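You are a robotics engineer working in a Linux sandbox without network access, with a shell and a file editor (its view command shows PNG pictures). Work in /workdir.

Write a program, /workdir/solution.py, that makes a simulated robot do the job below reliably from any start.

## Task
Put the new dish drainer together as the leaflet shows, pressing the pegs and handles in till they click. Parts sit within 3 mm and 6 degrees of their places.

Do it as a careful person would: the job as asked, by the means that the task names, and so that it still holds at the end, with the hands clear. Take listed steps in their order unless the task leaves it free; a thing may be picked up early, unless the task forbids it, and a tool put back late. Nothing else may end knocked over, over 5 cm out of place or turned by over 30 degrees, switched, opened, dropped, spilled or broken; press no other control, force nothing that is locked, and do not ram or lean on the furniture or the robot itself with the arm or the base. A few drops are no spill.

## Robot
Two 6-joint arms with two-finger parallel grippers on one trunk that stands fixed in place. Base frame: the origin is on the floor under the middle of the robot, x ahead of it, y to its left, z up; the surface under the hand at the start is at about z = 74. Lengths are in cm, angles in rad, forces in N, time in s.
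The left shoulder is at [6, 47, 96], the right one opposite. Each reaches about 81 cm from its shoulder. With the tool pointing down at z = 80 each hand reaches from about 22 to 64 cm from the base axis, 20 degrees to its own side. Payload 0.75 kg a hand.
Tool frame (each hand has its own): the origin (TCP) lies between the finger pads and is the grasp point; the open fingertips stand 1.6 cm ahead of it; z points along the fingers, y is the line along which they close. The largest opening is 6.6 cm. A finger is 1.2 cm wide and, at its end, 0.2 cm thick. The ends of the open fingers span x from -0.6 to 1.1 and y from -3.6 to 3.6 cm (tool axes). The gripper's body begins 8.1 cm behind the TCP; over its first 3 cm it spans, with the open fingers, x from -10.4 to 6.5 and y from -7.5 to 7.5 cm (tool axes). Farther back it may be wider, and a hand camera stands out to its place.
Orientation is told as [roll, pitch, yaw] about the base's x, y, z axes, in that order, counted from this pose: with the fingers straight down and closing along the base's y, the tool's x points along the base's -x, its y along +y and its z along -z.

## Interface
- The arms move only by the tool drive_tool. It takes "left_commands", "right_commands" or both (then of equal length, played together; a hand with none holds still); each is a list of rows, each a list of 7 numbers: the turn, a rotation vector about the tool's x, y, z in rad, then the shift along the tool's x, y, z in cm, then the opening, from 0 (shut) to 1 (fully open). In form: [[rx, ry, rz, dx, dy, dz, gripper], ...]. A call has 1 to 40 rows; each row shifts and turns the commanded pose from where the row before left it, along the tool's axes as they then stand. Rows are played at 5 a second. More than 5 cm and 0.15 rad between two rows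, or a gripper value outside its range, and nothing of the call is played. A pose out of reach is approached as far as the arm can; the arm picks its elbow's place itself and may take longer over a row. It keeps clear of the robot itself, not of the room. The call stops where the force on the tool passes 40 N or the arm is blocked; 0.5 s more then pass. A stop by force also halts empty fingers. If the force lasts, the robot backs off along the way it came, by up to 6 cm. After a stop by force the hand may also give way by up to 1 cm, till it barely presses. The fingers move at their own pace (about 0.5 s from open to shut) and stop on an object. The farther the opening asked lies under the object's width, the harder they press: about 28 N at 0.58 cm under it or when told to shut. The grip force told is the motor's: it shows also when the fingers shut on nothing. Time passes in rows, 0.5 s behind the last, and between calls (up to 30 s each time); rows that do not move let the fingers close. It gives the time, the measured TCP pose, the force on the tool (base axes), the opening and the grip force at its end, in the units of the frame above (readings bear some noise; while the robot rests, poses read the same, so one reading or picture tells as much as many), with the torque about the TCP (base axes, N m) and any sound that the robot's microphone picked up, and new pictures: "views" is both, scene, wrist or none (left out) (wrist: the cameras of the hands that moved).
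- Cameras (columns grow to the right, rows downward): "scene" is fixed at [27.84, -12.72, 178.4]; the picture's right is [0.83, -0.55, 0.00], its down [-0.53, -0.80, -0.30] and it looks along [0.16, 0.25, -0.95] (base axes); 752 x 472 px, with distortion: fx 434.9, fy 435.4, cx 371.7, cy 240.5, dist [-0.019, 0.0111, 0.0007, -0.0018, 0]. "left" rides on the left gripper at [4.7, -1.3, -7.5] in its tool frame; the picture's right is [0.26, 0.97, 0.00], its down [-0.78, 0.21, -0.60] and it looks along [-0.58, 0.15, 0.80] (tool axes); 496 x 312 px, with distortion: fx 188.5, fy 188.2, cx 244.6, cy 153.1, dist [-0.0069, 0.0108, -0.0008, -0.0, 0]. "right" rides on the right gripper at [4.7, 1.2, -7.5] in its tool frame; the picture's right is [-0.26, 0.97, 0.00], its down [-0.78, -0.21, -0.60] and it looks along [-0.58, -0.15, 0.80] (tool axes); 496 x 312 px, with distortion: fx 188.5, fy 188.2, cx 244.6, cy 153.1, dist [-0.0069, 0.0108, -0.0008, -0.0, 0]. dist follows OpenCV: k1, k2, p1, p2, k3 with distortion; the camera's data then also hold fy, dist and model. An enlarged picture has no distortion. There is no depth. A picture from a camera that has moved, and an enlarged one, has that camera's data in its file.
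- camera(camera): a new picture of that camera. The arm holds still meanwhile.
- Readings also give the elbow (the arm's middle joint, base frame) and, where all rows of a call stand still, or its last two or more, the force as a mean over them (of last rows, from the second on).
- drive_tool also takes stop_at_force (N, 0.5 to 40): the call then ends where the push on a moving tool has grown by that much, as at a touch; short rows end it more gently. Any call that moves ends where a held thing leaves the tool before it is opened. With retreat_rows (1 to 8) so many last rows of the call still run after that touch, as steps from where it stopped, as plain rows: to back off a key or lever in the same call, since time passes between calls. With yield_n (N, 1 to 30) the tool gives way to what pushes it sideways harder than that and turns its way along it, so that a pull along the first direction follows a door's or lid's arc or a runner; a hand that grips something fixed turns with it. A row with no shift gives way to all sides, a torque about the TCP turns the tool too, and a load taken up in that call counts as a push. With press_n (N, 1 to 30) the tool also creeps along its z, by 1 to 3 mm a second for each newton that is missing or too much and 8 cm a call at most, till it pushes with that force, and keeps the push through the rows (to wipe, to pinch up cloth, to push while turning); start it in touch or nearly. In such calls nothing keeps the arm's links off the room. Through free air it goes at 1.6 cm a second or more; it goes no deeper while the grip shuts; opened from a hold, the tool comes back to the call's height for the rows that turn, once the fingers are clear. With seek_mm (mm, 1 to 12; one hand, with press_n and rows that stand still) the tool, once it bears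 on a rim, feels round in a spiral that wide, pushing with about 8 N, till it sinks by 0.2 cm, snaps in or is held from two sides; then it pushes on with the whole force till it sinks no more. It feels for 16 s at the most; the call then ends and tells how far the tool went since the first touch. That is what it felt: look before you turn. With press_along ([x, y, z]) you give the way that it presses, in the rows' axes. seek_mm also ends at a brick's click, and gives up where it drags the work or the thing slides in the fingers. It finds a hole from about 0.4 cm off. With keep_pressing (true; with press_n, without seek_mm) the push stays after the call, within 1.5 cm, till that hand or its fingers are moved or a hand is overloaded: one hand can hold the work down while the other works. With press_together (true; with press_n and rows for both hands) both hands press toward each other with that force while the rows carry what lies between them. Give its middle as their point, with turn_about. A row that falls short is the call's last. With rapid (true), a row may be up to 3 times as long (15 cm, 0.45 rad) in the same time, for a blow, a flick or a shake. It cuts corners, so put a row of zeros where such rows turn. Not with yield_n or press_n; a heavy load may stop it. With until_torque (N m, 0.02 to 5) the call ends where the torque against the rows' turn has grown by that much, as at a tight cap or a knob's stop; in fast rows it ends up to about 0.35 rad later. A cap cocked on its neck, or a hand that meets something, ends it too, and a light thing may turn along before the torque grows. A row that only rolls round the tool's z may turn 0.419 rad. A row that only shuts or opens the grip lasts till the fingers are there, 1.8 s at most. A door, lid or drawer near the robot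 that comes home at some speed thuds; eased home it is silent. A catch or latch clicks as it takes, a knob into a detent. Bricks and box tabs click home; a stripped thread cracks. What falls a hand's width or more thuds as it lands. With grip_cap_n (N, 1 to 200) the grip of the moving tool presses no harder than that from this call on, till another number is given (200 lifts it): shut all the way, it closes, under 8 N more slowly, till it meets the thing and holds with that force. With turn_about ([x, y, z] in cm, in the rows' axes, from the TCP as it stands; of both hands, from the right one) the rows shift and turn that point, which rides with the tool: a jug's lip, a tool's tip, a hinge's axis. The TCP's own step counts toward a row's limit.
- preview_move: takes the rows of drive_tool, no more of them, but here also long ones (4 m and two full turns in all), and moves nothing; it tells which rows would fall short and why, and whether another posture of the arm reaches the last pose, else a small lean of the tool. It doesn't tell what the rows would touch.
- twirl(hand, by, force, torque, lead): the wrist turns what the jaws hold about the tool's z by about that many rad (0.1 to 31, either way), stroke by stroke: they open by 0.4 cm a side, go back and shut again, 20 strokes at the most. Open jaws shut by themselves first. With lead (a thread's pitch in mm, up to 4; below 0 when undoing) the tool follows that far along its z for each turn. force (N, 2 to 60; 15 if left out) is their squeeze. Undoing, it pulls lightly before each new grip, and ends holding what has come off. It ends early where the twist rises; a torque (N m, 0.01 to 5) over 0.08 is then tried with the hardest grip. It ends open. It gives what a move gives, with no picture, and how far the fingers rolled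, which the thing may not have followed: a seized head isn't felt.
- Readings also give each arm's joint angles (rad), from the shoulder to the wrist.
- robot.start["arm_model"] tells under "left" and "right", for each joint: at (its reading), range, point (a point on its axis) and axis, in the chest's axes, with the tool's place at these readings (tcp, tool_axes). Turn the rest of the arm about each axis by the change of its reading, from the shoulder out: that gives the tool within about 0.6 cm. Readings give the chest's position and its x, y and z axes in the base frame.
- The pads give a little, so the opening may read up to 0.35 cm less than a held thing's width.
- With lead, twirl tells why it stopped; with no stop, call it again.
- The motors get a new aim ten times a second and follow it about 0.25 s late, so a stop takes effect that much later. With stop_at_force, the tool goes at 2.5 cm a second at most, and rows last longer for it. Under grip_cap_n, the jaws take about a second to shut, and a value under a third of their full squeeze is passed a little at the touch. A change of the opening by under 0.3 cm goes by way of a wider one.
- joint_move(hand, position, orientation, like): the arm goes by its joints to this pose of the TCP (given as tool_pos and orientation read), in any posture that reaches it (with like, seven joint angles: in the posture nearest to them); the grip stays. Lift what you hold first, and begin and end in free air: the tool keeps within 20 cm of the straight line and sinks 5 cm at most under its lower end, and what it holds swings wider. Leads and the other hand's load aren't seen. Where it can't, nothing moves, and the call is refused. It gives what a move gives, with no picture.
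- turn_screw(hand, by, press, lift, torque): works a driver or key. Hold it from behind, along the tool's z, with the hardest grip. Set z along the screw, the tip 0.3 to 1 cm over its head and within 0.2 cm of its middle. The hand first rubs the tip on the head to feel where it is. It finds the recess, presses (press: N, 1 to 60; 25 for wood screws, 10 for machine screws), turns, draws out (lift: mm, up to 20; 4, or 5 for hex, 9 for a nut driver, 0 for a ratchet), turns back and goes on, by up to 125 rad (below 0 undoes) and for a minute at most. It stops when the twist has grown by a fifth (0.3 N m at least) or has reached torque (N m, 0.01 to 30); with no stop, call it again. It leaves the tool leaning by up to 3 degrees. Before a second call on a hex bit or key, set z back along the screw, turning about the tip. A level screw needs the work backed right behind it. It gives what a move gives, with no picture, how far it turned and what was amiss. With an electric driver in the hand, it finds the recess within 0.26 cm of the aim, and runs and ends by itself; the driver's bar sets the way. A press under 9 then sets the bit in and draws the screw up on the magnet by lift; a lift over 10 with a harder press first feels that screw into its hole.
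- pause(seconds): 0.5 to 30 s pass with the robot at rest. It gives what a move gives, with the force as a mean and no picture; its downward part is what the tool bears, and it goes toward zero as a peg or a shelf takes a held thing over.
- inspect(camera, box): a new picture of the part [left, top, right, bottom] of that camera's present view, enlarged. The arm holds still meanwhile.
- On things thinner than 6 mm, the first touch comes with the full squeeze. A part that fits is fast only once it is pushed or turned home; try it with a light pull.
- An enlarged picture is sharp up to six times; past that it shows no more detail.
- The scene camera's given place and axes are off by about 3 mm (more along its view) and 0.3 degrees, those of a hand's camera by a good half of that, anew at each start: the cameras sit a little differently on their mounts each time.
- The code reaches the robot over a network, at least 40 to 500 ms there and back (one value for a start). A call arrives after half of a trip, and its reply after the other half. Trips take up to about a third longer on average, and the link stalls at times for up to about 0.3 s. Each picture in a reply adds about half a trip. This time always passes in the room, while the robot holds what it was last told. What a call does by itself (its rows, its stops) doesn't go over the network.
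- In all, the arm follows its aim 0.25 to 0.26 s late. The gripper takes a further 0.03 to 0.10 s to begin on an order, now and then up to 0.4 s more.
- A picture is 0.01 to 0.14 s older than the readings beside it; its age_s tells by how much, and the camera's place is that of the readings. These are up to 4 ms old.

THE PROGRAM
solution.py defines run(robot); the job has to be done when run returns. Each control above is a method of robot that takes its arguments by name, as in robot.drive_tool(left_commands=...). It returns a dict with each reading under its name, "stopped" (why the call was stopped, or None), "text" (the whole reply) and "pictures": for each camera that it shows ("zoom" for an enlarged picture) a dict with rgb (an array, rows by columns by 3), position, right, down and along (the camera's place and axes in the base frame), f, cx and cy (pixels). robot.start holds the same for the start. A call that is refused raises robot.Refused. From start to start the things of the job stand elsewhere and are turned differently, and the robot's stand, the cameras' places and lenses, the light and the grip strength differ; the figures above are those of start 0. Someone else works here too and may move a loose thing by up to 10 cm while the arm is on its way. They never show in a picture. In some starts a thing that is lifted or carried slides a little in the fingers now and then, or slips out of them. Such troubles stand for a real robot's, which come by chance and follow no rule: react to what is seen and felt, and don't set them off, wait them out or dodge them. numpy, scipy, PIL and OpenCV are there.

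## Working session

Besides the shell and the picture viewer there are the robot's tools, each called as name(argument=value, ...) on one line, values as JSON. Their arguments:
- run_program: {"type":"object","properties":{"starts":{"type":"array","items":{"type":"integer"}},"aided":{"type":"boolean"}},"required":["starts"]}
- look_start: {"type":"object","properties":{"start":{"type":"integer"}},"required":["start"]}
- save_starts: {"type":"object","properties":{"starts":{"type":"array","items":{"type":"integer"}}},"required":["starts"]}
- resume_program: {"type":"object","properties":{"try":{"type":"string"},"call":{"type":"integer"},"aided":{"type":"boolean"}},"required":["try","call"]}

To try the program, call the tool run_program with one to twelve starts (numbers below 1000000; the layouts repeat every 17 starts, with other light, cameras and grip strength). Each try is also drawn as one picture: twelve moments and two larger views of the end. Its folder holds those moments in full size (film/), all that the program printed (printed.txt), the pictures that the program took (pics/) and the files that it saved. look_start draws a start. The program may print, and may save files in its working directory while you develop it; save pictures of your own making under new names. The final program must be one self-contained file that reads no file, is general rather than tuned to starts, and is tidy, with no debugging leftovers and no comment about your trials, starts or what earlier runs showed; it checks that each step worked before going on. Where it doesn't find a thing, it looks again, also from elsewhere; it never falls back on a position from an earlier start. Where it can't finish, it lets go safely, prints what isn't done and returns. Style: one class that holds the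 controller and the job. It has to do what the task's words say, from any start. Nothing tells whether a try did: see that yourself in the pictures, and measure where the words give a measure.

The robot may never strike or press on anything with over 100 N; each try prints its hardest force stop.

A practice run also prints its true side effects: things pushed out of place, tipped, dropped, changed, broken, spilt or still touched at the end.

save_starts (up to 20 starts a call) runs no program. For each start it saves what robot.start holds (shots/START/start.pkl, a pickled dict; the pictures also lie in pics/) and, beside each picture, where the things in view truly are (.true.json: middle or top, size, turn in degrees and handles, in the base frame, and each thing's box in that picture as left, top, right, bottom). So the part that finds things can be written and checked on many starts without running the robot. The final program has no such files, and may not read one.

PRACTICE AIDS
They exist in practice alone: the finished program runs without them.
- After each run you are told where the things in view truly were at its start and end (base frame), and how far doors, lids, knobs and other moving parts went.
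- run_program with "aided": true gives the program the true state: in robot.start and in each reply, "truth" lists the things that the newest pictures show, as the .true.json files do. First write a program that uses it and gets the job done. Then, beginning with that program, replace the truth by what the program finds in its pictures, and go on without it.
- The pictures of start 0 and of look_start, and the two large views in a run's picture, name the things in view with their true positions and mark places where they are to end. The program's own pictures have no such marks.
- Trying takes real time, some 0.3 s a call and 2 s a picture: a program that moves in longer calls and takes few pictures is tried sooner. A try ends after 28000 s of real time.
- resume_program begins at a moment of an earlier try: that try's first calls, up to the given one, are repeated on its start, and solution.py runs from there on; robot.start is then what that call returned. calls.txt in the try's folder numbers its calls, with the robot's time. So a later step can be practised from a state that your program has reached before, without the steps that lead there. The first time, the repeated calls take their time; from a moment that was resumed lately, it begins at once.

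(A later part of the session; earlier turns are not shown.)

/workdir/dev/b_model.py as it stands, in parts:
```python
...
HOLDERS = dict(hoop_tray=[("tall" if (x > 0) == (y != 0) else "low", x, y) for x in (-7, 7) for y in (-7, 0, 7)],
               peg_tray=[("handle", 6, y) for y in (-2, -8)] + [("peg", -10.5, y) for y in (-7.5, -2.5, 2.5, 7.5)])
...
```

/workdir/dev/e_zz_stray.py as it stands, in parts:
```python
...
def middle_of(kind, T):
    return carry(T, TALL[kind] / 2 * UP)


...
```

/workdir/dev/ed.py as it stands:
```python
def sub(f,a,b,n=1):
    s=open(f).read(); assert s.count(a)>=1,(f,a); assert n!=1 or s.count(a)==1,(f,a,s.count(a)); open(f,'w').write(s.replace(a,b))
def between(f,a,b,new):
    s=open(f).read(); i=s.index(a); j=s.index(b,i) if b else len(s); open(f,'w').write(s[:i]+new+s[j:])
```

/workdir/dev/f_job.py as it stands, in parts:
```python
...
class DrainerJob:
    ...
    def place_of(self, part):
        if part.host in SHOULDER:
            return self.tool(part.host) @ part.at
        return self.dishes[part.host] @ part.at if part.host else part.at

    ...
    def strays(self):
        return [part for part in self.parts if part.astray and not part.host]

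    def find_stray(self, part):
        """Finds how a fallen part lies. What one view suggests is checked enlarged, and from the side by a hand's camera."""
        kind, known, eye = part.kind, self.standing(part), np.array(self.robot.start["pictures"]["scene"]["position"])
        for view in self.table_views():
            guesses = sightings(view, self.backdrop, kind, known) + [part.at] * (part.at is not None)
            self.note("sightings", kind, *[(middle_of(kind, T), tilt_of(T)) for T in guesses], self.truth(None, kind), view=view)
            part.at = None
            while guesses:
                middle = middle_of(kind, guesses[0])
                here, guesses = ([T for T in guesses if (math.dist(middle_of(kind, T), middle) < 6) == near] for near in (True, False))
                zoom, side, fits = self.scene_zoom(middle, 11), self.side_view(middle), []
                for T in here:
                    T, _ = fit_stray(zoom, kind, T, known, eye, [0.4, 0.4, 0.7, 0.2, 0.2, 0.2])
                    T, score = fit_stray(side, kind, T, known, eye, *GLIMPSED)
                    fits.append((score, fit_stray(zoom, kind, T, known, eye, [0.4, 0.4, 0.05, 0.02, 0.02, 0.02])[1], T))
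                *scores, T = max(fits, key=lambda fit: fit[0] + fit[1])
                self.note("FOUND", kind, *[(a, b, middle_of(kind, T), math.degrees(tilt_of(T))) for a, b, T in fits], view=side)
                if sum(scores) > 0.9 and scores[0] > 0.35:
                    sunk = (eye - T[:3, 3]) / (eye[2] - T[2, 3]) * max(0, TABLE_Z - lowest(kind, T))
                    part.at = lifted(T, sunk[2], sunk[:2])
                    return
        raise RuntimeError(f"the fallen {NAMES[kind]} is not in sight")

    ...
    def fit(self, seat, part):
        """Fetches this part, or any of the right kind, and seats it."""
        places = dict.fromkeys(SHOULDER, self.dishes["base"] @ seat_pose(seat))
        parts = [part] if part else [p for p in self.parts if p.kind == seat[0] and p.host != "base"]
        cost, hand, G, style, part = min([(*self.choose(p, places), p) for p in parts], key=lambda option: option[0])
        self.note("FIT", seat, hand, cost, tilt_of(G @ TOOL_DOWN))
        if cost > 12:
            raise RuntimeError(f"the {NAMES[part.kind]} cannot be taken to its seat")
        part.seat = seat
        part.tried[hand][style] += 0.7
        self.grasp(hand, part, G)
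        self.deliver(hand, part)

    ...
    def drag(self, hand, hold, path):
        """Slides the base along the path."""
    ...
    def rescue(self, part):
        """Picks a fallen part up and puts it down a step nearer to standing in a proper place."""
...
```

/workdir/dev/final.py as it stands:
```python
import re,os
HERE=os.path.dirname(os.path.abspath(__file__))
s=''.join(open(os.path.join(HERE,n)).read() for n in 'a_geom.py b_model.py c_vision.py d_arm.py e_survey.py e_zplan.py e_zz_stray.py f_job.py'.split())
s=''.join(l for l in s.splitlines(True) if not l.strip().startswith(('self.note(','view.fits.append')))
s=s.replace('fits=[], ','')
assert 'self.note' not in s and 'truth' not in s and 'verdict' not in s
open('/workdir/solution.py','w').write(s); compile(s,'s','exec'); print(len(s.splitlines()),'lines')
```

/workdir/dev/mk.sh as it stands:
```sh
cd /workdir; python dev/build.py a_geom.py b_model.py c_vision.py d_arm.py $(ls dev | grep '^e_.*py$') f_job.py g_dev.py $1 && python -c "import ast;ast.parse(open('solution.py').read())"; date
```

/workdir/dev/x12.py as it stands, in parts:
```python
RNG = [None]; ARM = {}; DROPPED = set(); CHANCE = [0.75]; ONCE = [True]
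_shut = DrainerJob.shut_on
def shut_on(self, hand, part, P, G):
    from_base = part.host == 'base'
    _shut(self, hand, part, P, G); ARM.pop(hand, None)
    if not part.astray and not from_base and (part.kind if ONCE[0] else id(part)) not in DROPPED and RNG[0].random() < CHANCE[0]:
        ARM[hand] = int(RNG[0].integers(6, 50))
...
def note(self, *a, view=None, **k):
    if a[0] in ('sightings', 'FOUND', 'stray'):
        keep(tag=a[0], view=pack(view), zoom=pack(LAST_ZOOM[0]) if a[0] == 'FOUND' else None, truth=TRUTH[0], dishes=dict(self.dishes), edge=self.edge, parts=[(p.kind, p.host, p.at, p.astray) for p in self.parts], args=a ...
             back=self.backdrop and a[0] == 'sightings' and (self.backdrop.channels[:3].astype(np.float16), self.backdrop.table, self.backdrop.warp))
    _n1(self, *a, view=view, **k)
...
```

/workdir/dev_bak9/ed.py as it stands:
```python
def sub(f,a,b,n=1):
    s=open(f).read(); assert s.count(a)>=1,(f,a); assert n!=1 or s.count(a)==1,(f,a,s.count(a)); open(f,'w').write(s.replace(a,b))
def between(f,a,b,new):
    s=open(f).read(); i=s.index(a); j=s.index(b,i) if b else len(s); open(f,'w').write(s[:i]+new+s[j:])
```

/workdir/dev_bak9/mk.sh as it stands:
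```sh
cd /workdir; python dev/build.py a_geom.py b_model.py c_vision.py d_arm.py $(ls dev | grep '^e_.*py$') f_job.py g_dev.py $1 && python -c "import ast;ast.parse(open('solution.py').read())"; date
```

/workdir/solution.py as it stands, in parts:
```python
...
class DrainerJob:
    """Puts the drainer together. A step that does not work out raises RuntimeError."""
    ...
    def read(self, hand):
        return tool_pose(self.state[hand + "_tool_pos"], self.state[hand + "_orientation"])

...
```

```bash
cd /workdir; sed -n 800,1200p dev/f_job.py; cat dev/g_dev.py; cat dev/w2.py
```

```text
        """Picks a fallen part up and puts it down a step nearer to standing in a proper place."""
        kind, poses, options = part.kind, PINCHES[part.kind][0], []
        if kind == "peg":
            part.at = part.at @ flat(0, 0, 0, math.atan2(part.at[2, 1], part.at[2, 0]))
        rims = np.vstack([carry(lifted(T, -0.85), SHAPES[name].edges[:, :3]) for name, T in self.dishes.items()])
        rims = np.column_stack([rims, np.full(len(rims), 0.15)])
        for hand, onward in self.ways_back(part)[2].items():
            tools = part.at @ poses
            picks = self.handling(hand, part, tools) + 0.5 * sum(crowding(tools, opening, rims) for opening in GRIP[kind][1:3])
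            totals = picks.min(1) + onward + part.tried[hand]
            style = np.argmin(totals)
            options.append((totals[style], hand, poses[style, np.argmin(picks[style])], style))
        cost, hand, G, style = min(options, key=lambda option: option[0])
        self.note("RESCUE", kind, hand, cost, int(style), math.degrees(tilt_of(part.at @ G @ TOOL_DOWN)))
        part.rescues += 1
        if cost > 30 or part.rescues > RESCUES:
            raise RuntimeError(f"the fallen {NAMES[kind]} cannot be picked up")
        part.tried[hand][style] += 0.7
        part.usual = style < len(GRASPS[kind][1])
        self.pick_up(hand, part, G)
        self.set_down(hand, part)
        self.troubles = 0

    def sight_stray(self, hand, part):
        view = self.wrist_view(hand, box_round(self.look_round(hand), middle_of(part.kind, part.at), 8))
        T, score = fit_stray(view, part.kind, part.at, self.standing(part), view.T[:3, 3], *SIGHTED)
        self.note("stray", score, step_between(part.at, T), view=view)
        if score < 0.3:
            raise RuntimeError(f"the fallen {NAMES[part.kind]} is not where it was seen")
        part.at = T

    def pick_up(self, hand, part, G):
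        """Shuts the hand on a part that lies anyhow, with the tool at G in the part's frame."""
        def above(height):
            T = part.at @ G
            way = height * unit(UP - T[2, 1] * T[:3, 1])
            return lifted(T, way[2], way[:2])

        clear = 2.2 + carry(part.at, OUTLINES[part.kind])[:, 2].max() - (part.at @ G)[2, 3]
        self.arms[hand].opening = GRIP[part.kind][2]
        self.travel(hand, self.aloft(hand, above(clear + 2)))
        self.sight_stray(hand, part)
        self.go(hand, self.aloft(hand, above(clear + 2)), above(clear + 2), pace=1.6, learn=0.5)
        self.sight_stray(hand, part)
        self.settle(hand, above(clear), within=0.3)
        self.settle(hand, above(1.2), within=0.15)
        self.go(hand, part.at @ G, pace=0.3)
        part.fell = part.at
        self.shut_on(hand, part, part.at, G)

    def set_down(self, hand, part):
        """Puts the fallen part that the hand holds in the place from which least is left to do."""
        self.rise(hand)
        self.wrist_view(hand, None)
        places, left, _ = self.ways_back(part)
        places = places[:, None] @ SYMMETRIES[part.kind]
        costs = self.handling(hand, part, places @ inverse(part.at)) + left[:, None]
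        costs[-1] += NEVER * (part.kind != "cup" and not part.usual)
        k, turn = np.unravel_index(np.argmin(costs), costs.shape)
        self.note("SET", part.kind, costs.min(), left[k], places[k, turn][:3, 3], math.degrees(tilt_of(places[k, turn])), math.degrees(tilt_of(places[k, turn] @ inverse(part.at) @ TOOL_DOWN)))
        if costs.min() >= NEVER:
            self.put(hand, part, None, part.fell)
        elif part.kind != "cup" and k == len(places) - 1:
            self.put(hand, part, part.home[0], places[k, turn])
            part.astray = False
        else:
            self.put(hand, part, None, places[k, turn])
            part.astray = part.kind != "cup" or tilt_of(part.at) > 0.5

    # ------------------------------------------------------------ planning

    def plan(self):
        """The drags of the base and the seatings that finish the job, in the leaflet's order."""
        loose, trays = [p for p in self.parts if p.host != "base"], [self.dishes[tray] for tray in HOLDERS]
        cups = [p for p in loose if p.kind == "cup"]
        gaps = np.min([self.open_ground] + [gaps_to(T, (14.5, 11.5), 1.8) for T in trays], axis=0)
        bounds = np.min([self.open_ground + 0.6] + [gaps_to(T, (14.5, 11.5), 1.8) + NUDGE for T in self.tray_homes.values()], axis=0)
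        near_cups = np.min([np.full(gaps.shape, 99.0)] + [gaps_to(cup.at, (2.6, 2.6), 0.6) for cup in cups], axis=0)
        lattice = base_lattice(self.dishes["base"], trays, gaps, bounds, near_cups, self.edge)
        heights = height_map(balls_of([(p.kind, self.place_of(p)) for p in loose if p.host]), trays)
        margins, reaches = np.where(np.arange(len(lattice.poses)) == lattice.here, 0, 0.7), {}

        def reach(hand, seat):
            if (hand, seat) not in reaches:
                places = lattice.poses @ seat_pose(seat)
                near = (np.linalg.norm(places[:, :2, 3] - SHOULDER[hand][:2], axis=1) < 73) & (places[:, 0, 3] > self.edge + 0.5)
                bases, tools = lattice.poses[near], seat_pose(seat) @ GRASPS[seat[0]][0]
                costs = self.effort(hand, bases[:, None, None] @ tools, CARRY, margins[near, None, None]) if near.any() else np.zeros((0, *tools.shape[:2]))
                for k in np.ndindex(tools.shape[:2]):
                    able = costs[(..., *k)] < 6
                    costs[(able, *k)] += 3 * bumps(bases[able], tools[k], GRIP[seat[0]][3], heights)
                reaches[hand, seat] = near, costs
            return reaches[hand, seat]

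        def seating(seat, part, done):
            kind, costs = seat[0], np.full(len(lattice.poses), NEVER)
            poses, styles = GRASPS[kind]
            crowd = crowding(seat_pose(seat) @ poses, GRIP[kind][3], balls_of([(other[0], seat_pose(other)) for other in done]))
            sources = np.array([self.place_of(p) for p in ([part] if part else loose) if p.kind == kind])
            for hand in SHOULDER:
                picks = styles + self.effort(hand, sources[:, None, None] @ poses, CARRY).min(2).mean(0)
                if picks.min() < 8:
                    near, puts = reach(hand, seat)
                    costs[near] = np.minimum(costs[near], (puts + crowd + picks[:, None]).min((1, 2)))
            return np.where(costs < 10, costs, NEVER) + lattice.unease

        steps = []
        for kind in dict.fromkeys(seat[0] for seat in SEATS if seat not in self.filled):
            seats = [seat for seat in SEATS if seat[0] == kind and seat not in self.filled]
            parts = [cups, cups[::-1]] if kind == "cup" else [[None] * len(seats)]
            steps.append([list(zip(order, those)) for order in (seats, seats[::-1]) for those in parts])
        course = cheapest_course(lattice, hold_graph(lattice, heights, self.effort), steps, self.filled, seating, 1.5 * self.drags)
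        self.note("PLAN", len(lattice.poses), *[(m.hand, m.hold[0][:2, 3], m.hold[2], m.path[-1][:2, 3], math.degrees(yaw_of(m.path[-1]))) if m.path else m.seat[0] + str(SEATS.index(m.seat)) for m in course])
        if not course:
            raise RuntimeError("no place for the base brings its seats within reach")
        return course

    def in_the_way(self, cup, move):
        balls = balls_of([(cup.kind, cup.at)])
        return any(at_cells(gaps_to(T, (17, 11.5), 1.65), cup.at[:2, 3]) < 4.6 or clearance(T @ move.hold[0], FULL_OPENING, balls) < 1.2 for T in move.path)

    def follow(self, course):
        """Does the course up to and with its first drag."""
        for k, move in enumerate(course):
            if not move.path:
                self.fit(move.seat, move.part)
                if move.seat not in self.filled:
                    raise RuntimeError(f"the {NAMES[move.seat[0]]} had to go back")
                continue
            for cup in [p for p in self.parts if not p.host]:
                if self.in_the_way(cup, move):
                    self.set_aside(cup, course[k:])
            self.drag(move.hand, move.hold, move.path)
            self.drags += 1
            return

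    def advance(self):
        """Looks the table over and goes on with the job."""
        for hand in SHOULDER:
            self.leave_seated(hand)
            self.park(hand)
            self.check_grip(hand)
        for part in self.parts:
            if part.misses > 1:
                self.lose(part)
        self.survey()
        loaded = [(hand, self.held(hand)) for hand in SHOULDER if self.held(hand)]
        if loaded:
            (self.set_down if loaded[0][1].astray else self.deliver)(*loaded[0])
        elif self.strays():
            self.rescue(min(self.strays(), key=lambda part: part.rescues))
        else:
            for part in self.doubtful():
                part.repairs += 1
                self.confirm(part)
            if len(self.filled) < len(SEATS):
                self.follow(self.plan())

    def doubtful(self):
        return [part for part in self.parts if part.host == "base" and not part.sure and part.repairs < REPAIRS]

    def leave_seated(self, hand):
        """Lets go of a part that stands in its socket, for a pull on it could lift the base."""
        part = self.held(hand)
        if part and part.goal is not None and self.stands_in(part, self.dishes["base"] @ part.goal):
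            self.let_go(hand, part, "base", part.goal)

    def withdraw(self, hand):
        """Stands what the hand still holds where it came from, and takes the hand clear."""
        self.leave_seated(hand)
        self.check_grip(hand)
        part = self.held(hand)
        if part and part.astray:
            self.set_down(hand, part)
        elif part:
            if tilt_of(part.at @ part.grasp) > 0.3:
                part.at = part.gripped = inverse(part.grasp)
            self.put(hand, part, None, self.home_of(hand, part))
        self.park(hand)

    def attempt(self, step, *arguments):
        """Tells whether the step worked out."""
        try:
            step(*arguments)
            return True
        except (RuntimeError, self.robot.Refused) as trouble:
            print(trouble)
            self.note("TROUBLE", str(trouble))
            self.troubles += 1
            return False

    def run(self):
        for hand in SHOULDER:
            self.attempt(self.find_mount, hand)
        while (len(self.filled) < len(SEATS) or self.doubtful()) and self.troubles < 6:
            self.attempt(self.advance)
        for hand in sorted(SHOULDER, key=lambda hand: not self.held(hand)):
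            if not self.attempt(self.withdraw, hand):
                self.attempt(self.withdraw, hand)
        undone = [f"a {NAMES[part.kind]} does not sit in its socket" for part in self.parts if not part.sure]
        print("Not done: " + "; ".join(undone) if undone else "The drainer is put together.")
        self.note("END", len(self.filled), self.verdict())


def run(robot):
    DrainerJob(robot).run()
import pickle
np.set_printoptions(precision=2, suppress=True, linewidth=200)
LOG = open("log.txt", "w"); VIEWS = []
NCALL = [0]; DUMP = [None]; TRUTH = [None]
def _note(self, *a, view=None, reply=None):
    if reply is not None:
        NCALL[0] += 1
        if reply.get('truth'): TRUTH[0] = reply['truth']
        if 'zoom' in reply.get('pictures', {}) and 'heard' not in reply['text']: return
        odd = [l for l in reply['text'].split('\n') if not l.startswith(('time', 'left_', 'right_', 'chest', 'left joints', 'right joints', 'stops so far')) and l.strip()]
        if odd: print('   TEXT', NCALL[0], ' / '.join(odd)[:300], file=LOG, flush=True)
        return
    def f(x):
        if isinstance(x, np.ndarray) and x.shape == (6,): return "[%.2f %.2f %.2f | %.1f %.1f %.1f]" % (*x[:3], *np.degrees(x[3:]))
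        if isinstance(x, float): return "%.2f" % x
        if isinstance(x, tuple): return "(" + " ".join(map(f, x)) + ")"
        return str(x)
    tag = ""
    if view is not None:
        tag = "#%d" % len(VIEWS); VIEWS.append(1)
        raw = view.rgb.astype(np.uint8)[:, :, ::-1]
        im = cv2.resize(raw, None, fx=2, fy=2, interpolation=cv2.INTER_LINEAR)
        for px, n, way, w in view.drawn:
            for p, nn, aa, b in zip(px, n, way, w):
                q = (p + 0.5) * 2 - 0.5; t = nn[::-1] * [1, -1] * 1.2
                cv2.line(im, tuple(np.rint((q - t) * 8).astype(int)), tuple(np.rint((q + t) * 8).astype(int)), (0, 255, 0) if b > 0.2 and abs(aa) < 1.2 else (255, 0, 255), 1, cv2.LINE_AA, 3)
        cv2.putText(im, tag + " " + str(a[0]), (5, im.shape[0] - 8), 0, 0.8, (0, 255, 255), 2)
        cv2.imwrite("v%03d.jpg" % (len(VIEWS) - 1), im)
    print("%.0f/%d" % (self.state["time"], NCALL[0]), *map(f, a), tag, file=LOG, flush=True)
DrainerJob.note = _note
_mv = make_view
def make_view(p):
    v = _mv(p); v.drawn = []; return v
_reg = register
def register(view, *a, **k):
    n = len(view.fits); T0 = view.T.copy(); out = _reg(view, *a, **k)
    for rows, E in view.fits[n:]:
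        if len(rows): view.drawn.append(match_edges(view, rows, E, 2.5))
    return out
KIND = {'drainer base': 'base', 'tall plate hoop': 'tall', 'low plate hoop': 'low', 'cutlery cup': 'cup', 'tumbler peg': 'peg', 'drainer handle': 'handle'}
def true_things(truth):
    return [(KIND[t['name']], flat(*t['centre'][:2], t['foot_top_z'][0], np.radians(t['yaw'] + (90 if KIND[t['name']] in ('tall', 'low', 'handle') else 0)))) for t in truth if t['name'] in KIND]
def true_survey(job):
    W = true_things(job.robot.camera(camera='scene')['truth'])
    job.dishes['base'] = [T for k, T in W if k == 'base'][0]
    H = [T for k, T in W if k in ('tall', 'low')]; P = [T for k, T in W if k == 'peg']; G = [T for k, T in W if k == 'handle']
    job.dishes['hoop_tray'] = flat(*np.mean([T[:2, 3] for T in H], 0), 74, wrap(yaw_of(H[0]), np.pi))
    job.dishes['peg_tray'] = flat(*np.mean([T[:2, 3] for T in P], 0), 74, wrap(yaw_of(G[0]), np.pi)) @ pose((10.5, 0, 0))
    for p, T in zip(job.parts[-2:], [T for k, T in W if k == 'cup']): p.at = T
def _truth(self, part, place):
    tr = self.state.get('truth')
    if isinstance(place, str):
        tr = self.robot.camera(camera='scene').get('truth') or []
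        return 'TRUE ' + ' '.join('%s t%.0f' % (t['centre'], t['tilt']) for t in tr if KIND.get(t['name']) == place)
    if not tr: return ''
    out = ''
    b = [t for t in tr if t['name'] == 'drainer base']
    if b:
        self._tb = flat(*b[0]['centre'][:2], 74, np.radians(b[0]['yaw']))
    if part is not None:
        S = getattr(self, '_tb', self.dishes['base']) @ inverse(self.dishes['base']) @ place
        c = [t for t in tr if KIND.get(t['name']) == part.kind]
        if c:
            t = min(c, key=lambda t: np.linalg.norm(np.array(t['centre'][:2]) - S[:2, 3]))
            out = 'TRUE d %s z %.1f yaw %.0f tilt %s' % ((np.array(t['centre'][:2]) - S[:2, 3]) @ S[:2, :2], t['centre'][2] - t['size'][2] / 2 - 74.4, np.degrees(wrap(np.radians(t['yaw']) - yaw_of(S), np.pi / 2)), t['tilt'])
    if part is not None and c and b: dump('eval', kind=part.kind, place=place, read=self.read(part.hand), base=self.dishes['base'], tb=self._tb, t=t, est=self.offset(part, place), held=part.host in SHOULDER)
    if b: out += ' base %s %s' % (b[0]['centre'][:2], b[0]['yaw'])
    return out
DrainerJob.truth = _truth
def _verdict(self):
    tr = self.robot.camera(camera='scene').get('truth')
    if not tr: return ''
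    b = [t for t in tr if t['name'] == 'drainer base'][0]; B = flat(*b['centre'][:2], 74, np.radians(b['yaw'])); bad = []
    for seat in SEATS:
        S = B @ seat_pose(seat); c = [t for t in tr if KIND.get(t['name']) == seat[0]]
        if not c: bad.append(seat); continue
        t = min(c, key=lambda t: np.linalg.norm(np.array(t['centre'][:2]) - S[:2, 3]))
        d = np.linalg.norm(np.array(t['centre'][:2]) - S[:2, 3]); z = t['centre'][2] - t['size'][2] / 2 - 74.4
        if d > 0.35 or z > 0.3 or t['tilt'] > 4: bad.append((seat[0], round(d, 2), round(z, 2), t['tilt']))
    return 'VERDICT ' + (str(bad) if bad else 'ok')
DrainerJob.verdict = _verdict

def dump(ev, **k):
    if DUMP[0]: pickle.dump(dict(ev=ev, call=NCALL[0], **k), DUMP[0]); DUMP[0].flush()
_look = DrainerJob.look
def look(self, camera, box=None):
    v = _look(self, camera, box)
    if DUMP[0] and camera != 'scene':
        a = self.arms[camera]; p = self.held(camera)
        dump('view', hand=camera, png=cv2.imencode('.webp', v.rgb.astype(np.uint8), [cv2.IMWRITE_WEBP_QUALITY, 101])[1], T=v.T.copy(), f=v.f, centre=v.centre, told=a.told_mount, mount=a.mount, skew=a.skew.copy(),
             opening=self.state[camera + '_opening'], part=p and dict(kind=p.kind, at=p.at, gripped=p.gripped, touched=p.touched), truth=TRUTH[0])
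    return v
DrainerJob.look = look
_orient = DrainerJob.orient
def orient(self, hand, view, things, wide):
    dump('orient', things=things, wide=wide); return _orient(self, hand, view, things, wide)
DrainerJob.orient = orient
_n0 = DrainerJob.note
def note(self, *a, **k):
    if a[0]: dump('note', tag=a[0], args=[x for x in a[1:] if isinstance(x, (str, float, int, np.ndarray))], reads={h: self.read(h) for h in SHOULDER})
    _n0(self, *a, **k)
DrainerJob.note = note
_grasp = DrainerJob.grasp
def grasp(self, hand, part, G):
    dump('grasp', hand=hand, kind=part.kind, P=self.place_of(part), G=G, host=part.host); return _grasp(self, hand, part, G)
DrainerJob.grasp = grasp
import sys,os,pickle,time,glob
os.chdir('/tmp'); exec(open('/workdir/solution.py').read())
def shots(d):
    f=open(d+'/shots.pkl','rb'); S=[]
    try:
        while 1: S.append(pickle.load(f))
    except Exception: return S
class Stop(Exception): pass
def mock(s):
    j=DrainerJob.__new__(DrainerJob); j.dishes=s['dishes']; j.edge=s['edge']; j.open_ground=s['open_ground'].astype(float); j.bare_table=s['bare_table'].astype(float)
    j.arms={h:SimpleNamespace(skew=s['skews'][h]) for h in SHOULDER}; j.parts=[SimpleNamespace(**p) for p in s['parts']]
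    for p in j.parts: p.tried={h:np.zeros(len(PINCHES[p.kind][1])) for h in SHOULDER}; p.rescues=0
    j.out=None
    def note(*a,**k):
        if a[0]=='RESCUE': j.out=a[1:]; raise Stop
    j.note=note
    return j,j.parts[s['k']]
def plan(j,p):
    try: DrainerJob.rescue(j,p)
    except Stop: return j.out
DrainerJob.ways_back=_wb
def V(s):
    T=s['T']; v=make_view(dict(rgb=cv2.imdecode(s['png'],1),right=T[:3,0],down=T[:3,1],along=T[:3,2],position=T[:3,3],f=s['f'],cx=s['centre'][0],cy=s['centre'][1]))
    v.hidden=np.unpackbits(s['hidden'])[:v.hidden.size].reshape(v.hidden.shape); return v
if __name__=='__main__':
  for d in sorted(glob.glob('/workdir/runs/'+sys.argv[1])):
    for s in shots(d):
        if s['tag']=='ways' and s['parts'][s['k']]['host'] is None:
            j,p=mock(s); p.at=lifted(p.at,max(0,TABLE_Z-lowest(p.kind,p.at))); t0=time.time()
            print(d[-3:],p.kind,middle_of(p.kind,p.at),round(math.degrees(tilt_of(p.at))),plan(j,p),'%.1fs'%(time.time()-t0),flush=True)
```

```bash
cd /workdir; sh dev/mk.sh x12.py; grep -n "^GRIP\|^TALL\|^PINCH \|^PINCH=\|^CARRY\|^HOLDERS\|^HOLDER \|^SEATS" -A2 dev/b_model.py dev/d_arm.py dev/e_zplan.py | head -60; time python dev/w2.py '037*'
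```

```text
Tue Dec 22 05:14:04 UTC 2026
dev/b_model.py:145:SEATS = ([("tall", -11.8 + 2.9 * k, 4.2, QUARTER) for k in range(3)] + [("low", -11.8 + 2.9 * k, 4.2, QUARTER) for k in range(3, 6)]
dev/b_model.py-146-         + [("cup", 9.5, y, 0) for y in (0.2, 7.2)] + [("handle", x, 0, QUARTER) for x in (-15.2, 15.2)]
dev/b_model.py-147-         + [("peg", x, -7.2, 0) for x in (-10.8, -3.6, 3.6, 10.8)])
--
dev/b_model.py:151:HOLDERS = dict(hoop_tray=[("tall" if (x > 0) == (y != 0) else "low", x, y) for x in (-7, 7) for y in (-7, 0, 7)],
dev/b_model.py-152-               peg_tray=[("handle", 6, y) for y in (-2, -8)] + [("peg", -10.5, y) for y in (-7.5, -2.5, 2.5, 7.5)])
dev/b_model.py:153:HOLDER = dict(tall=(5.68, 1.06, 0), low=(5.68, 1.06, 0), handle=(4.47, 1.06, 0), peg=(0.94, 0.94, 0.94))
dev/b_model.py-154-
dev/b_model.py-155-SHAPES = dict(base=dish_shape((17, 11.5, 1.65), 2.22, [((x, y), SOCKET[kind]) for kind, x, y, _ in SEATS]),
--
dev/e_zplan.py:6:GRIP = dict(tall=(8.95, 0.7, 2.8, 1.3), low=(6.15, 0.7, 2.8, 1.2), handle=(6.0, 0.9, 3.0, 1.6), peg=(7.2, 1.2, 3.4, 2.4), cup=(7.4, 5.2, 6.6, 6.1))
dev/e_zplan.py-7-OUTLINES = {kind: np.vstack([SHAPES[kind].balls[:, :3], *SHAPES[kind].blocks]) for kind in GRIP}
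dev/e_zplan.py:8:TALL = {kind: OUTLINES[kind][:, 2].max() for kind in GRIP}
dev/e_zplan.py-9-CLICKING, ARCHES = ("handle", "peg"), ("tall", "low", "handle")
dev/e_zplan.py-10-# The turns after which a part looks the same.
--
dev/e_zplan.py:14:PINCH = np.array([0.25, 0, 0.7])
dev/e_zplan.py-15-# Parts travel this far above their seats.
dev/e_zplan.py:16:CARRY = 10.9
dev/e_zplan.py-17-
dev/e_zplan.py-18-
t92 cup [36.42  2.31 78.68] 1 ('cup', 'left', np.float64(1.034070392677084), 0, 0.6236953186069217) 10.2s
t92 low [43.65 10.77 76.34] 101 ('low', 'left', np.float64(9.52845187604076), 47, 11.517826026496492) 7.2s
t92 low [59.81 21.47 74.55] 97 ('low', 'left', np.float64(7.70485598526141), 27, 34.2582620441347) 5.0s
t92 low [59.81 21.48 74.53] 97 ('low', 'left', np.float64(7.752762717700236), 27, 34.67794280444749) 4.9s
t92 low [59.81 21.47 74.56] 97 ('low', 'left', np.float64(7.6672125434457215), 27, 34.24103937132151) 6.3s
t92 low [59.82 21.47 74.56] 97 ('low', 'left', np.float64(7.639846959465389), 27, 34.421554164450626) 6.0s
t92 low [59.82 21.48 74.55] 97 ('low', 'left', np.float64(7.687149061776058), 27, 34.31485964661201) 7.0s
t92 low [59.81 21.47 74.54] 97 ('low', 'left', np.float64(7.712010669308344), 27, 34.60167304913237) 5.0s
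t93 tall [45.63 17.33 76.11] 92 ('tall', 'left', np.float64(5.778432179316386), 52, 29.041543678004757) 6.9s
t93 tall [61.72 22.75 78.5 ] 0 ('tall', 'left', np.float64(2.104858926145795), 5, 13.74771295012878) 6.8s
t93 handle [38.32 -1.02 75.5 ] 89 ('handle', 'right', np.float64(17.425987002978243), 52, 3.513369622411568) 6.5s
t93 handle [ 51.16 -51.86  74.75] 94 ('handle', 'right', np.float64(3.456538541702435), 17, 32.16076135258218) 6.9s
t93 handle [ 50.9  -53.02  74.84] 93 ('handle', 'right', np.float64(3.454738652914964), 17, 30.344500086121798) 6.4s
t93 handle [ 54.03 -46.93  77.35] 3 ('handle', 'right', np.float64(1.1562527260771225), 0, 10.712481613510876) 6.3s
t93 peg [ 41.16 -20.75  75.27] 83 ('peg', 'right', np.float64(10003.227190411513), 11, 40.472014935985754) 16.4s
t93 peg [ 41.43 -20.61  75.02] 95 ('peg', 'right', np.float64(10003.78172266713), 11, 148.8195769017298) 17.1s
t93 peg [ 41.34 -20.61  75.38] 97 ('peg', 'right', np.float64(10003.77204316641), 13, 141.53392890476056) 16.8s
t93 peg [ 41.33 -20.63  75.42] 98 ('peg', 'right', np.float64(10003.777742547412), 13, 141.9390915516482) 16.6s
t93 peg [ 41.35 -20.63  75.33] 97 ('peg', 'right', np.float64(10003.802795833659), 13, 140.99224183580608) 21.1s
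real	3m1.969s
user	2m27.064s
sys	0m4.170s
```

```bash
cd /workdir; sed -n 1,200p dev/e_zplan.py | head -120
```

```text
# ---------------------------------------------------------------- grasps

# Per kind: height of the grip on the part, its width there, the opening to come with and the one to let go with.
GRIP = dict(tall=(8.95, 0.7, 2.8, 1.3), low=(6.15, 0.7, 2.8, 1.2), handle=(6.0, 0.9, 3.0, 1.6), peg=(7.2, 1.2, 3.4, 2.4), cup=(7.4, 5.2, 6.6, 6.1))
OUTLINES = {kind: np.vstack([SHAPES[kind].balls[:, :3], *SHAPES[kind].blocks]) for kind in GRIP}
TALL = {kind: OUTLINES[kind][:, 2].max() for kind in GRIP}
CLICKING, ARCHES = ("handle", "peg"), ("tall", "low", "handle")
# The turns after which a part looks the same.
SYMMETRIES = {kind: np.array([flat(0, 0, 0, 2 * math.pi * k / count) for k in range(count)])
              for kind, count in dict(tall=2, low=2, handle=2, peg=12, cup=4).items()}
# The point between the pads, in the tool's axes, at which parts are gripped.
PINCH = np.array([0.25, 0, 0.7])
# Parts travel this far above their seats.
CARRY = 10.9


def grasps(kind):
    """Tool poses in the part's frame by style and turn, and a cost for each style. The tool leans with its camera's side down."""
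    styles = grid([0, 0.2, 0.36, 0.5, 0.64][kind == "handle":], [0, -0.12, 0.12] if kind in ("tall", "low") else [0])
    poses = [SYMMETRIES[kind] @ pose((0 if kind == "peg" else -2.4 * lean, 0, GRIP[kind][0]), (roll, 0, 0))
             @ pose(turn=(0, -lean, 0)) @ TOOL_DOWN @ pose(-PINCH) for lean, roll in styles]
    return np.array(poses), 0.5 * styles[:, 0] + 12 * styles[:, 0] ** 4 + np.abs(styles[:, 1])


GRASPS = {kind: grasps(kind) for kind in GRIP}

# The base is moved by a grip across its rim and the wall of an empty socket: place, turn and width of such grips.
RIM_GRIPS = [(x, -8.875, 0, 5.25) for x in (-10.8, -3.6, 3.6, 10.8)] + [(x, 0, QUARTER, 2.8) for x in (-15.6, 15.6)] + [(9.5, 10.665, 0, 1.67)]
# For each way to hold the base: the tool's pose in the base's frame, the width and the lean.
HOLDS = [(flat(x, y, 0.75, turn + flip) @ pose((0, 0, 0.6 * lean), (0, -lean, 0)) @ TOOL_DOWN @ pose((-0.25, 0, -1.6)), width, lean)
         for x, y, turn, width in RIM_GRIPS for flip in (0, math.pi) for lean in (0, 0.35)]


def seat_pose(seat):
    _, x, y, turn = seat
    return flat(x, y, FLOOR_Z, turn)


def balls_of(things):
    """Balls (centre, radius) that cover the upper parts of these things (kind, pose)."""
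    return np.vstack([np.zeros((0, 4))] + [np.column_stack([carry(T, SHAPES[kind].balls[:, :3]), SHAPES[kind].balls[:, 3]]) for kind, T in things])


def lowest(kind, T):
    return carry(T, OUTLINES[kind])[:, 2].min()


def squeeze(gaps):
    return (np.maximum(1.2 - gaps, 0) / 0.9) ** 2 + 20 * (gaps < 0)


def crowding(tools, opening, balls):
    """For each of the tool's poses, a cost for the hand's coming near the balls."""
    return squeeze(np.reshape([clearance(T, opening, balls) for T in tools.reshape(-1, 4, 4)], tools.shape[:-2]))


# ---------------------------------------------------------------- where the base should stand

SHIFT_STEP, TURN_STEP, TURNS = 1.25, math.pi / 24, 48
NEVER = 1e4


def over_table(poses, points):
    """Where points of a level frame lie (pose, point, x and y) at each of its poses."""
    return np.tensordot(poses[:, :2, [0, 1, 3]], np.column_stack([points[:, :2], np.ones(len(points))]), (2, 1)).transpose(0, 2, 1)


def at_cells(image, points):
    """A map's values under the points."""
    i = np.clip((points[..., 0] - MAP_X[0]) / CELL + 0.5, 0, len(MAP_X) - 1).astype(int)
    j = np.clip((points[..., 1] - MAP_Y[0]) / CELL + 0.5, 0, len(MAP_Y) - 1).astype(int)
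    return image[i, j]


def gaps_to(T, half, radius):
    """How far each cell of the map lies outside a rounded rectangle."""
    out = np.abs(carry(inverse(T), grid(MAP_X, MAP_Y, [0]))[:, :2]) - half + radius
    return (np.linalg.norm(out.clip(0), axis=1) + out.max(1).clip(None, 0) - radius).reshape(len(MAP_X), -1)


def far_from(point):
    return np.hypot(MAP_X[:, None] - point[0], MAP_Y - point[1])


def height_map(balls, trays):
    """For each cell, the height that the hand has to stay above."""
    heights = np.zeros((len(MAP_X), len(MAP_Y)), np.float32)
    for T in trays:
        heights[gaps_to(T, (14.5, 11.5), 1.8) < 0.2] = TABLE_Z + 1.5
    for x, y, z, radius in balls[np.argsort(balls[:, 2])]:
        centre = round((y - MAP_Y[0]) / CELL), round((x - MAP_X[0]) / CELL)
        cv2.circle(heights, centre, round((radius + 1.3) / CELL), z + radius + 0.8, -1)
    return heights


def bumps(bases, tool, opening, heights):
    """At which poses of the base the hand, at this pose in the base's frame, comes under the heights."""
    out = opening / 2
    points = carry(tool, np.vstack([grid([0.25], [-out - 0.3, out + 0.3], [1.5]), grid([-1.3, 1.8], [-out - 1.3, out + 1.3], [-1.3]),
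                                    grid([-2.4, 0, 2.9], [-out - 4.4, -out - 2, out + 2, out + 4.4], [-4.1]),
                                    grid([-2.7, 3.2], span(7.5, 2.5), [-6.5]), grid([6.7], span(3.4, 2.2), [-6.4]), grid([6.5], span(7.5, 2.5), [-8.1])]))
    points = points[TABLE_Z + points[:, 2] < heights.max()]
    return (TABLE_Z + points[:, 2] < at_cells(heights, over_table(bases, points))).any(1)


def base_lattice(base, trays, gaps, bounds, cups, edge):
    """The poses that the base can take: poses, the present one's number, pairs of neighbours, the cost of each such move and of each pose.

    gaps, bounds and cups: maps of the distances to what it should not touch, to what it must stay out of, and to the cups.
    It costs most to brush a tray on a way toward that tray's middle, for the base would take it along.
    """
    xs, ys = base[0, 3] + span(30, SHIFT_STEP), base[1, 3] + span(30, SHIFT_STEP)
    xs = xs[(xs >= min(edge + 9, base[0, 3])) & (xs <= max(edge + 30, base[0, 3]))]
    cells = grid(xs, ys, yaw_of(base) + TURN_STEP * np.arange(TURNS))
    poses = np.tile(np.eye(4), (len(cells), 1, 1))
    poses[:, :3, :3] = Rotation.from_rotvec(cells[:, 2:] * UP).as_matrix()
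    poses[:, :3, 3] = cells * [1, 1, 0] + TABLE_Z * UP
    outlines = over_table(poses, ring(17, 11.5, 1.65, 1.5)[0])
```

```bash
cd /workdir; cp -r dev dev_bak10; cd dev; python - <<'E'
from ed import *
f='f_job.py'
sub(f,'''    def find_stray(self, part):''','''    def due_strays(self):
        """The fallen parts to pick up now. One that lies among others of its kind in their holders is easier to get at when those are gone."""
        return [part for part in self.strays() if self.troubles > 1 or not any(
            p.kind == part.kind and p.host in HOLDERS and math.dist(self.place_of(p)[:2, 3], middle_of(part.kind, part.at)[:2]) < 7 for p in self.parts)]

    def find_stray(self, part):''')
sub(f,'''if p.kind == seat[0] and p.host != "base"]''','''if p.kind == seat[0] and p.host in HOLDERS]''')
sub(f,'''loose, trays = [p for p in self.parts if p.host != "base"],''','''loose, trays = [p for p in self.parts if p.host != "base" and not p.astray],''')
sub(f,'''        for k, move in enumerate(course):
            if not move.path:''','''        for k, move in enumerate(course):
            if self.due_strays():
                return
            if not move.path:''')
sub(f,'''for cup in [p for p in self.parts if not p.host]:''','''for cup in [p for p in self.parts if p.kind == "cup" and not p.host]:''')
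sub(f,'''        elif self.strays():
            self.rescue(min(self.strays(), key''','''        elif self.due_strays():
            self.rescue(min(self.due_strays(), key''')
sub(f,'''"""Does the course up to and with its first drag."""''','''"""Does the course up to and with its first drag, or till a fallen part is due."""''')
E
cd ..; grep -n "def ground" -A22 dev/e_survey.py; grep -n "self.put(hand, part, part.home\[0\]" dev/f_job.py; sed -n 1,60p dev/lint.py
```

```text
95:def ground(view, masks, things, edge):
96-    """Two maps: how far each cell lies from anything but these things (kind, pose), and how far bare table is seen round it.
97-
98-    Greys near the table's edge are the floor's or the robot's. What is not seen counts as free only in the table's front part.
99-    """
100-    known = np.zeros_like(view.hidden)
101-    for kind, T in things:
102-        paint_hull(known, project(view, carry(T, np.vstack([SHAPES[kind].edges[:, :3], SHAPES[kind].rods[:, :3]])))[0])
103-    strange = from_above(view, ~masks.wood & (grown(known, 4) == 0) & (masks.light > 0.3), 0) > 0.5
104-    unseen = [from_above(view, view.hidden == 0, height) < 0.5 for height in (0, 9.5)]
105-    floor = (grown((from_above(view, masks.grey, 0) > 0.5).astype(np.uint8), 2) > 0) & (MAP_X[:, None] < edge + 25)
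106-    ahead = MAP_X[:, None] - edge
107-    return distances(np.where(unseen[0], ahead > 42, strange & ~floor & (ahead > 2))), distances(strange | unseen[0] | unseen[1] | (ahead < 0))
687:            self.put(hand, part, part.home[0], self.home_of(hand, part))
868:            self.put(hand, part, part.home[0], places[k, turn])
import ast,sys,builtins,re
src=open('/workdir/solution.py').read(); tree=ast.parse(src)
glob={n.id for s in tree.body for n in ast.walk(s) if isinstance(n,ast.Name) and isinstance(n.ctx,ast.Store) and not isinstance(s,(ast.FunctionDef,ast.ClassDef))}
for s in tree.body:
    if isinstance(s,(ast.FunctionDef,ast.ClassDef)): glob.add(s.name)
    if isinstance(s,(ast.Import,ast.ImportFrom)): glob|={(a.asname or a.name).split('.')[0] for a in s.names}
funcs=[s for s in tree.body if isinstance(s,ast.FunctionDef)]+[m for s in tree.body if isinstance(s,ast.ClassDef) for m in s.body if isinstance(m,ast.FunctionDef)]
for f in funcs:
    st={n.id for n in ast.walk(f) if isinstance(n,ast.Name) and isinstance(n.ctx,ast.Store)}
    args={a.arg for n in ast.walk(f) if isinstance(n,ast.arguments) for a in n.args+n.kwonlyargs+[x for x in(n.vararg,n.kwarg) if x]}
    inner={n.name for n in ast.walk(f) if isinstance(n,ast.FunctionDef)}|{n.name for n in ast.walk(f) if isinstance(n,ast.ExceptHandler)}
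    ld={n.id for n in ast.walk(f) if isinstance(n,ast.Name) and isinstance(n.ctx,ast.Load)}
    for u in ld-st-args-inner-glob-set(dir(builtins)): print('undefined',u,'in',f.name)
    for u in (st|args)-ld-{'_','self'}: print('unused',u,'in',f.name)
allld={n.id for n in ast.walk(tree) if isinstance(n,ast.Name) and isinstance(n.ctx,ast.Load)}
print('unused globals',glob-allld-{'run'})
ald={n.attr for n in ast.walk(tree) if isinstance(n,ast.Attribute) and isinstance(n.ctx,ast.Load)}
meth={m.name:m for s in tree.body if isinstance(s,ast.ClassDef) for m in s.body if isinstance(m,ast.FunctionDef)}
print('unused methods',set(meth)-ald)
ast_={n.attr for n in ast.walk(tree) if isinstance(n,ast.Attribute) and isinstance(n.ctx,ast.Store)}|{k.arg for n in ast.walk(tree) if isinstance(n,ast.Call) and getattr(n.func,'id','')=='SimpleNamespace' for k in n.keywords}
print('unread attrs',ast_-ald)
print('unknown attrs',{(n.value.id,n.attr) for n in ast.walk(tree) if isinstance(n,ast.Attribute) and getattr(n.value,'id','') in('self','part','arm','view','p','cup','move') and n.attr not in ast_|set(meth)})
fd={f.name:f for f in tree.body if isinstance(f,ast.FunctionDef)}
for n in ast.walk(tree):
    if isinstance(n,ast.Call) and not any(isinstance(a,ast.Starred) for a in n.args):
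        if isinstance(n.func,ast.Attribute) and getattr(n.func.value,'id','')=='self' and n.func.attr in meth: f=meth[n.func.attr]; k=1
        elif getattr(n.func,'id','') in fd: f=fd[n.func.id]; k=0
        else: continue
        c=len(n.args)+len(n.keywords)+k; a=f.args
        if c<len(a.args)-len(a.defaults) or (c>len(a.args) and not a.vararg and not a.kwarg): print('arity',f.name,n.lineno)
```

```bash
cd /workdir; python - <<'E'
s=open('dev/x12.py').read()
s=s.replace("CHANCE = [0.75]; ONCE = [True]","CHANCE = dict(tall=0.13, low=0.17, cup=0.45, handle=0.3, peg=0.3); ONCE = [False]")
s=s.replace("RNG[0].random() < CHANCE[0]","RNG[0].random() < CHANCE[part.kind] and self.state['time'] < 1550")
s=s.replace("def run(robot):","""_adv = DrainerJob.advance
def advance(self):
    if self.state['time'] > 1950:
        self.troubles = 99; self.note('TIMECAP'); return
    _adv(self)
DrainerJob.advance = advance
def run(robot):""")
open('dev/x12.py','w').write(s)
E
python dev/final.py; python dev/lint.py; sh dev/mk.sh x12.py; tail -22 solution.py
```

```text
2070 lines
unused globals {'_'}
unused methods {'__init__'}
unread attrs set()
unknown attrs set()
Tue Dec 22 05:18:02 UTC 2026
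LAST_ZOOM = [None]
_sz = DrainerJob.scene_zoom
def scene_zoom(self, *a):
    LAST_ZOOM[0] = _sz(self, *a); return LAST_ZOOM[0]
DrainerJob.scene_zoom = scene_zoom
_wb = DrainerJob.ways_back
def ways_back(self, part):
    keep(tag='ways', dishes=dict(self.dishes), edge=self.edge, parts=[{k: v for k, v in vars(p).items()} for p in self.parts], k=[p is part for p in self.parts].index(True), open_ground=self.open_ground.astype(np.float16), bare_table=self.bare_table.astype(np.float16), skews={h: a.skew for h, a in self.arms.items()})
    return _wb(self, part)
DrainerJob.ways_back = ways_back
_adv = DrainerJob.advance
def advance(self):
    if self.state['time'] > 1950:
        self.troubles = 99; self.note('TIMECAP'); return
    _adv(self)
DrainerJob.advance = advance
def run(robot):
    global SHOTS
    SHOTS = open('shots.pkl', 'wb')
    RNG[0] = rng = np.random.default_rng(int(abs(robot.start['right_tool_pos'][0]) * 1000))
    if ONCE[0]: SEATS[:] = [SEATS[k] for k in (rng.integers(0, 3), rng.integers(3, 6), rng.integers(6, 8), rng.integers(8, 10), rng.integers(10, 14))]
    DrainerJob(robot).run()
```

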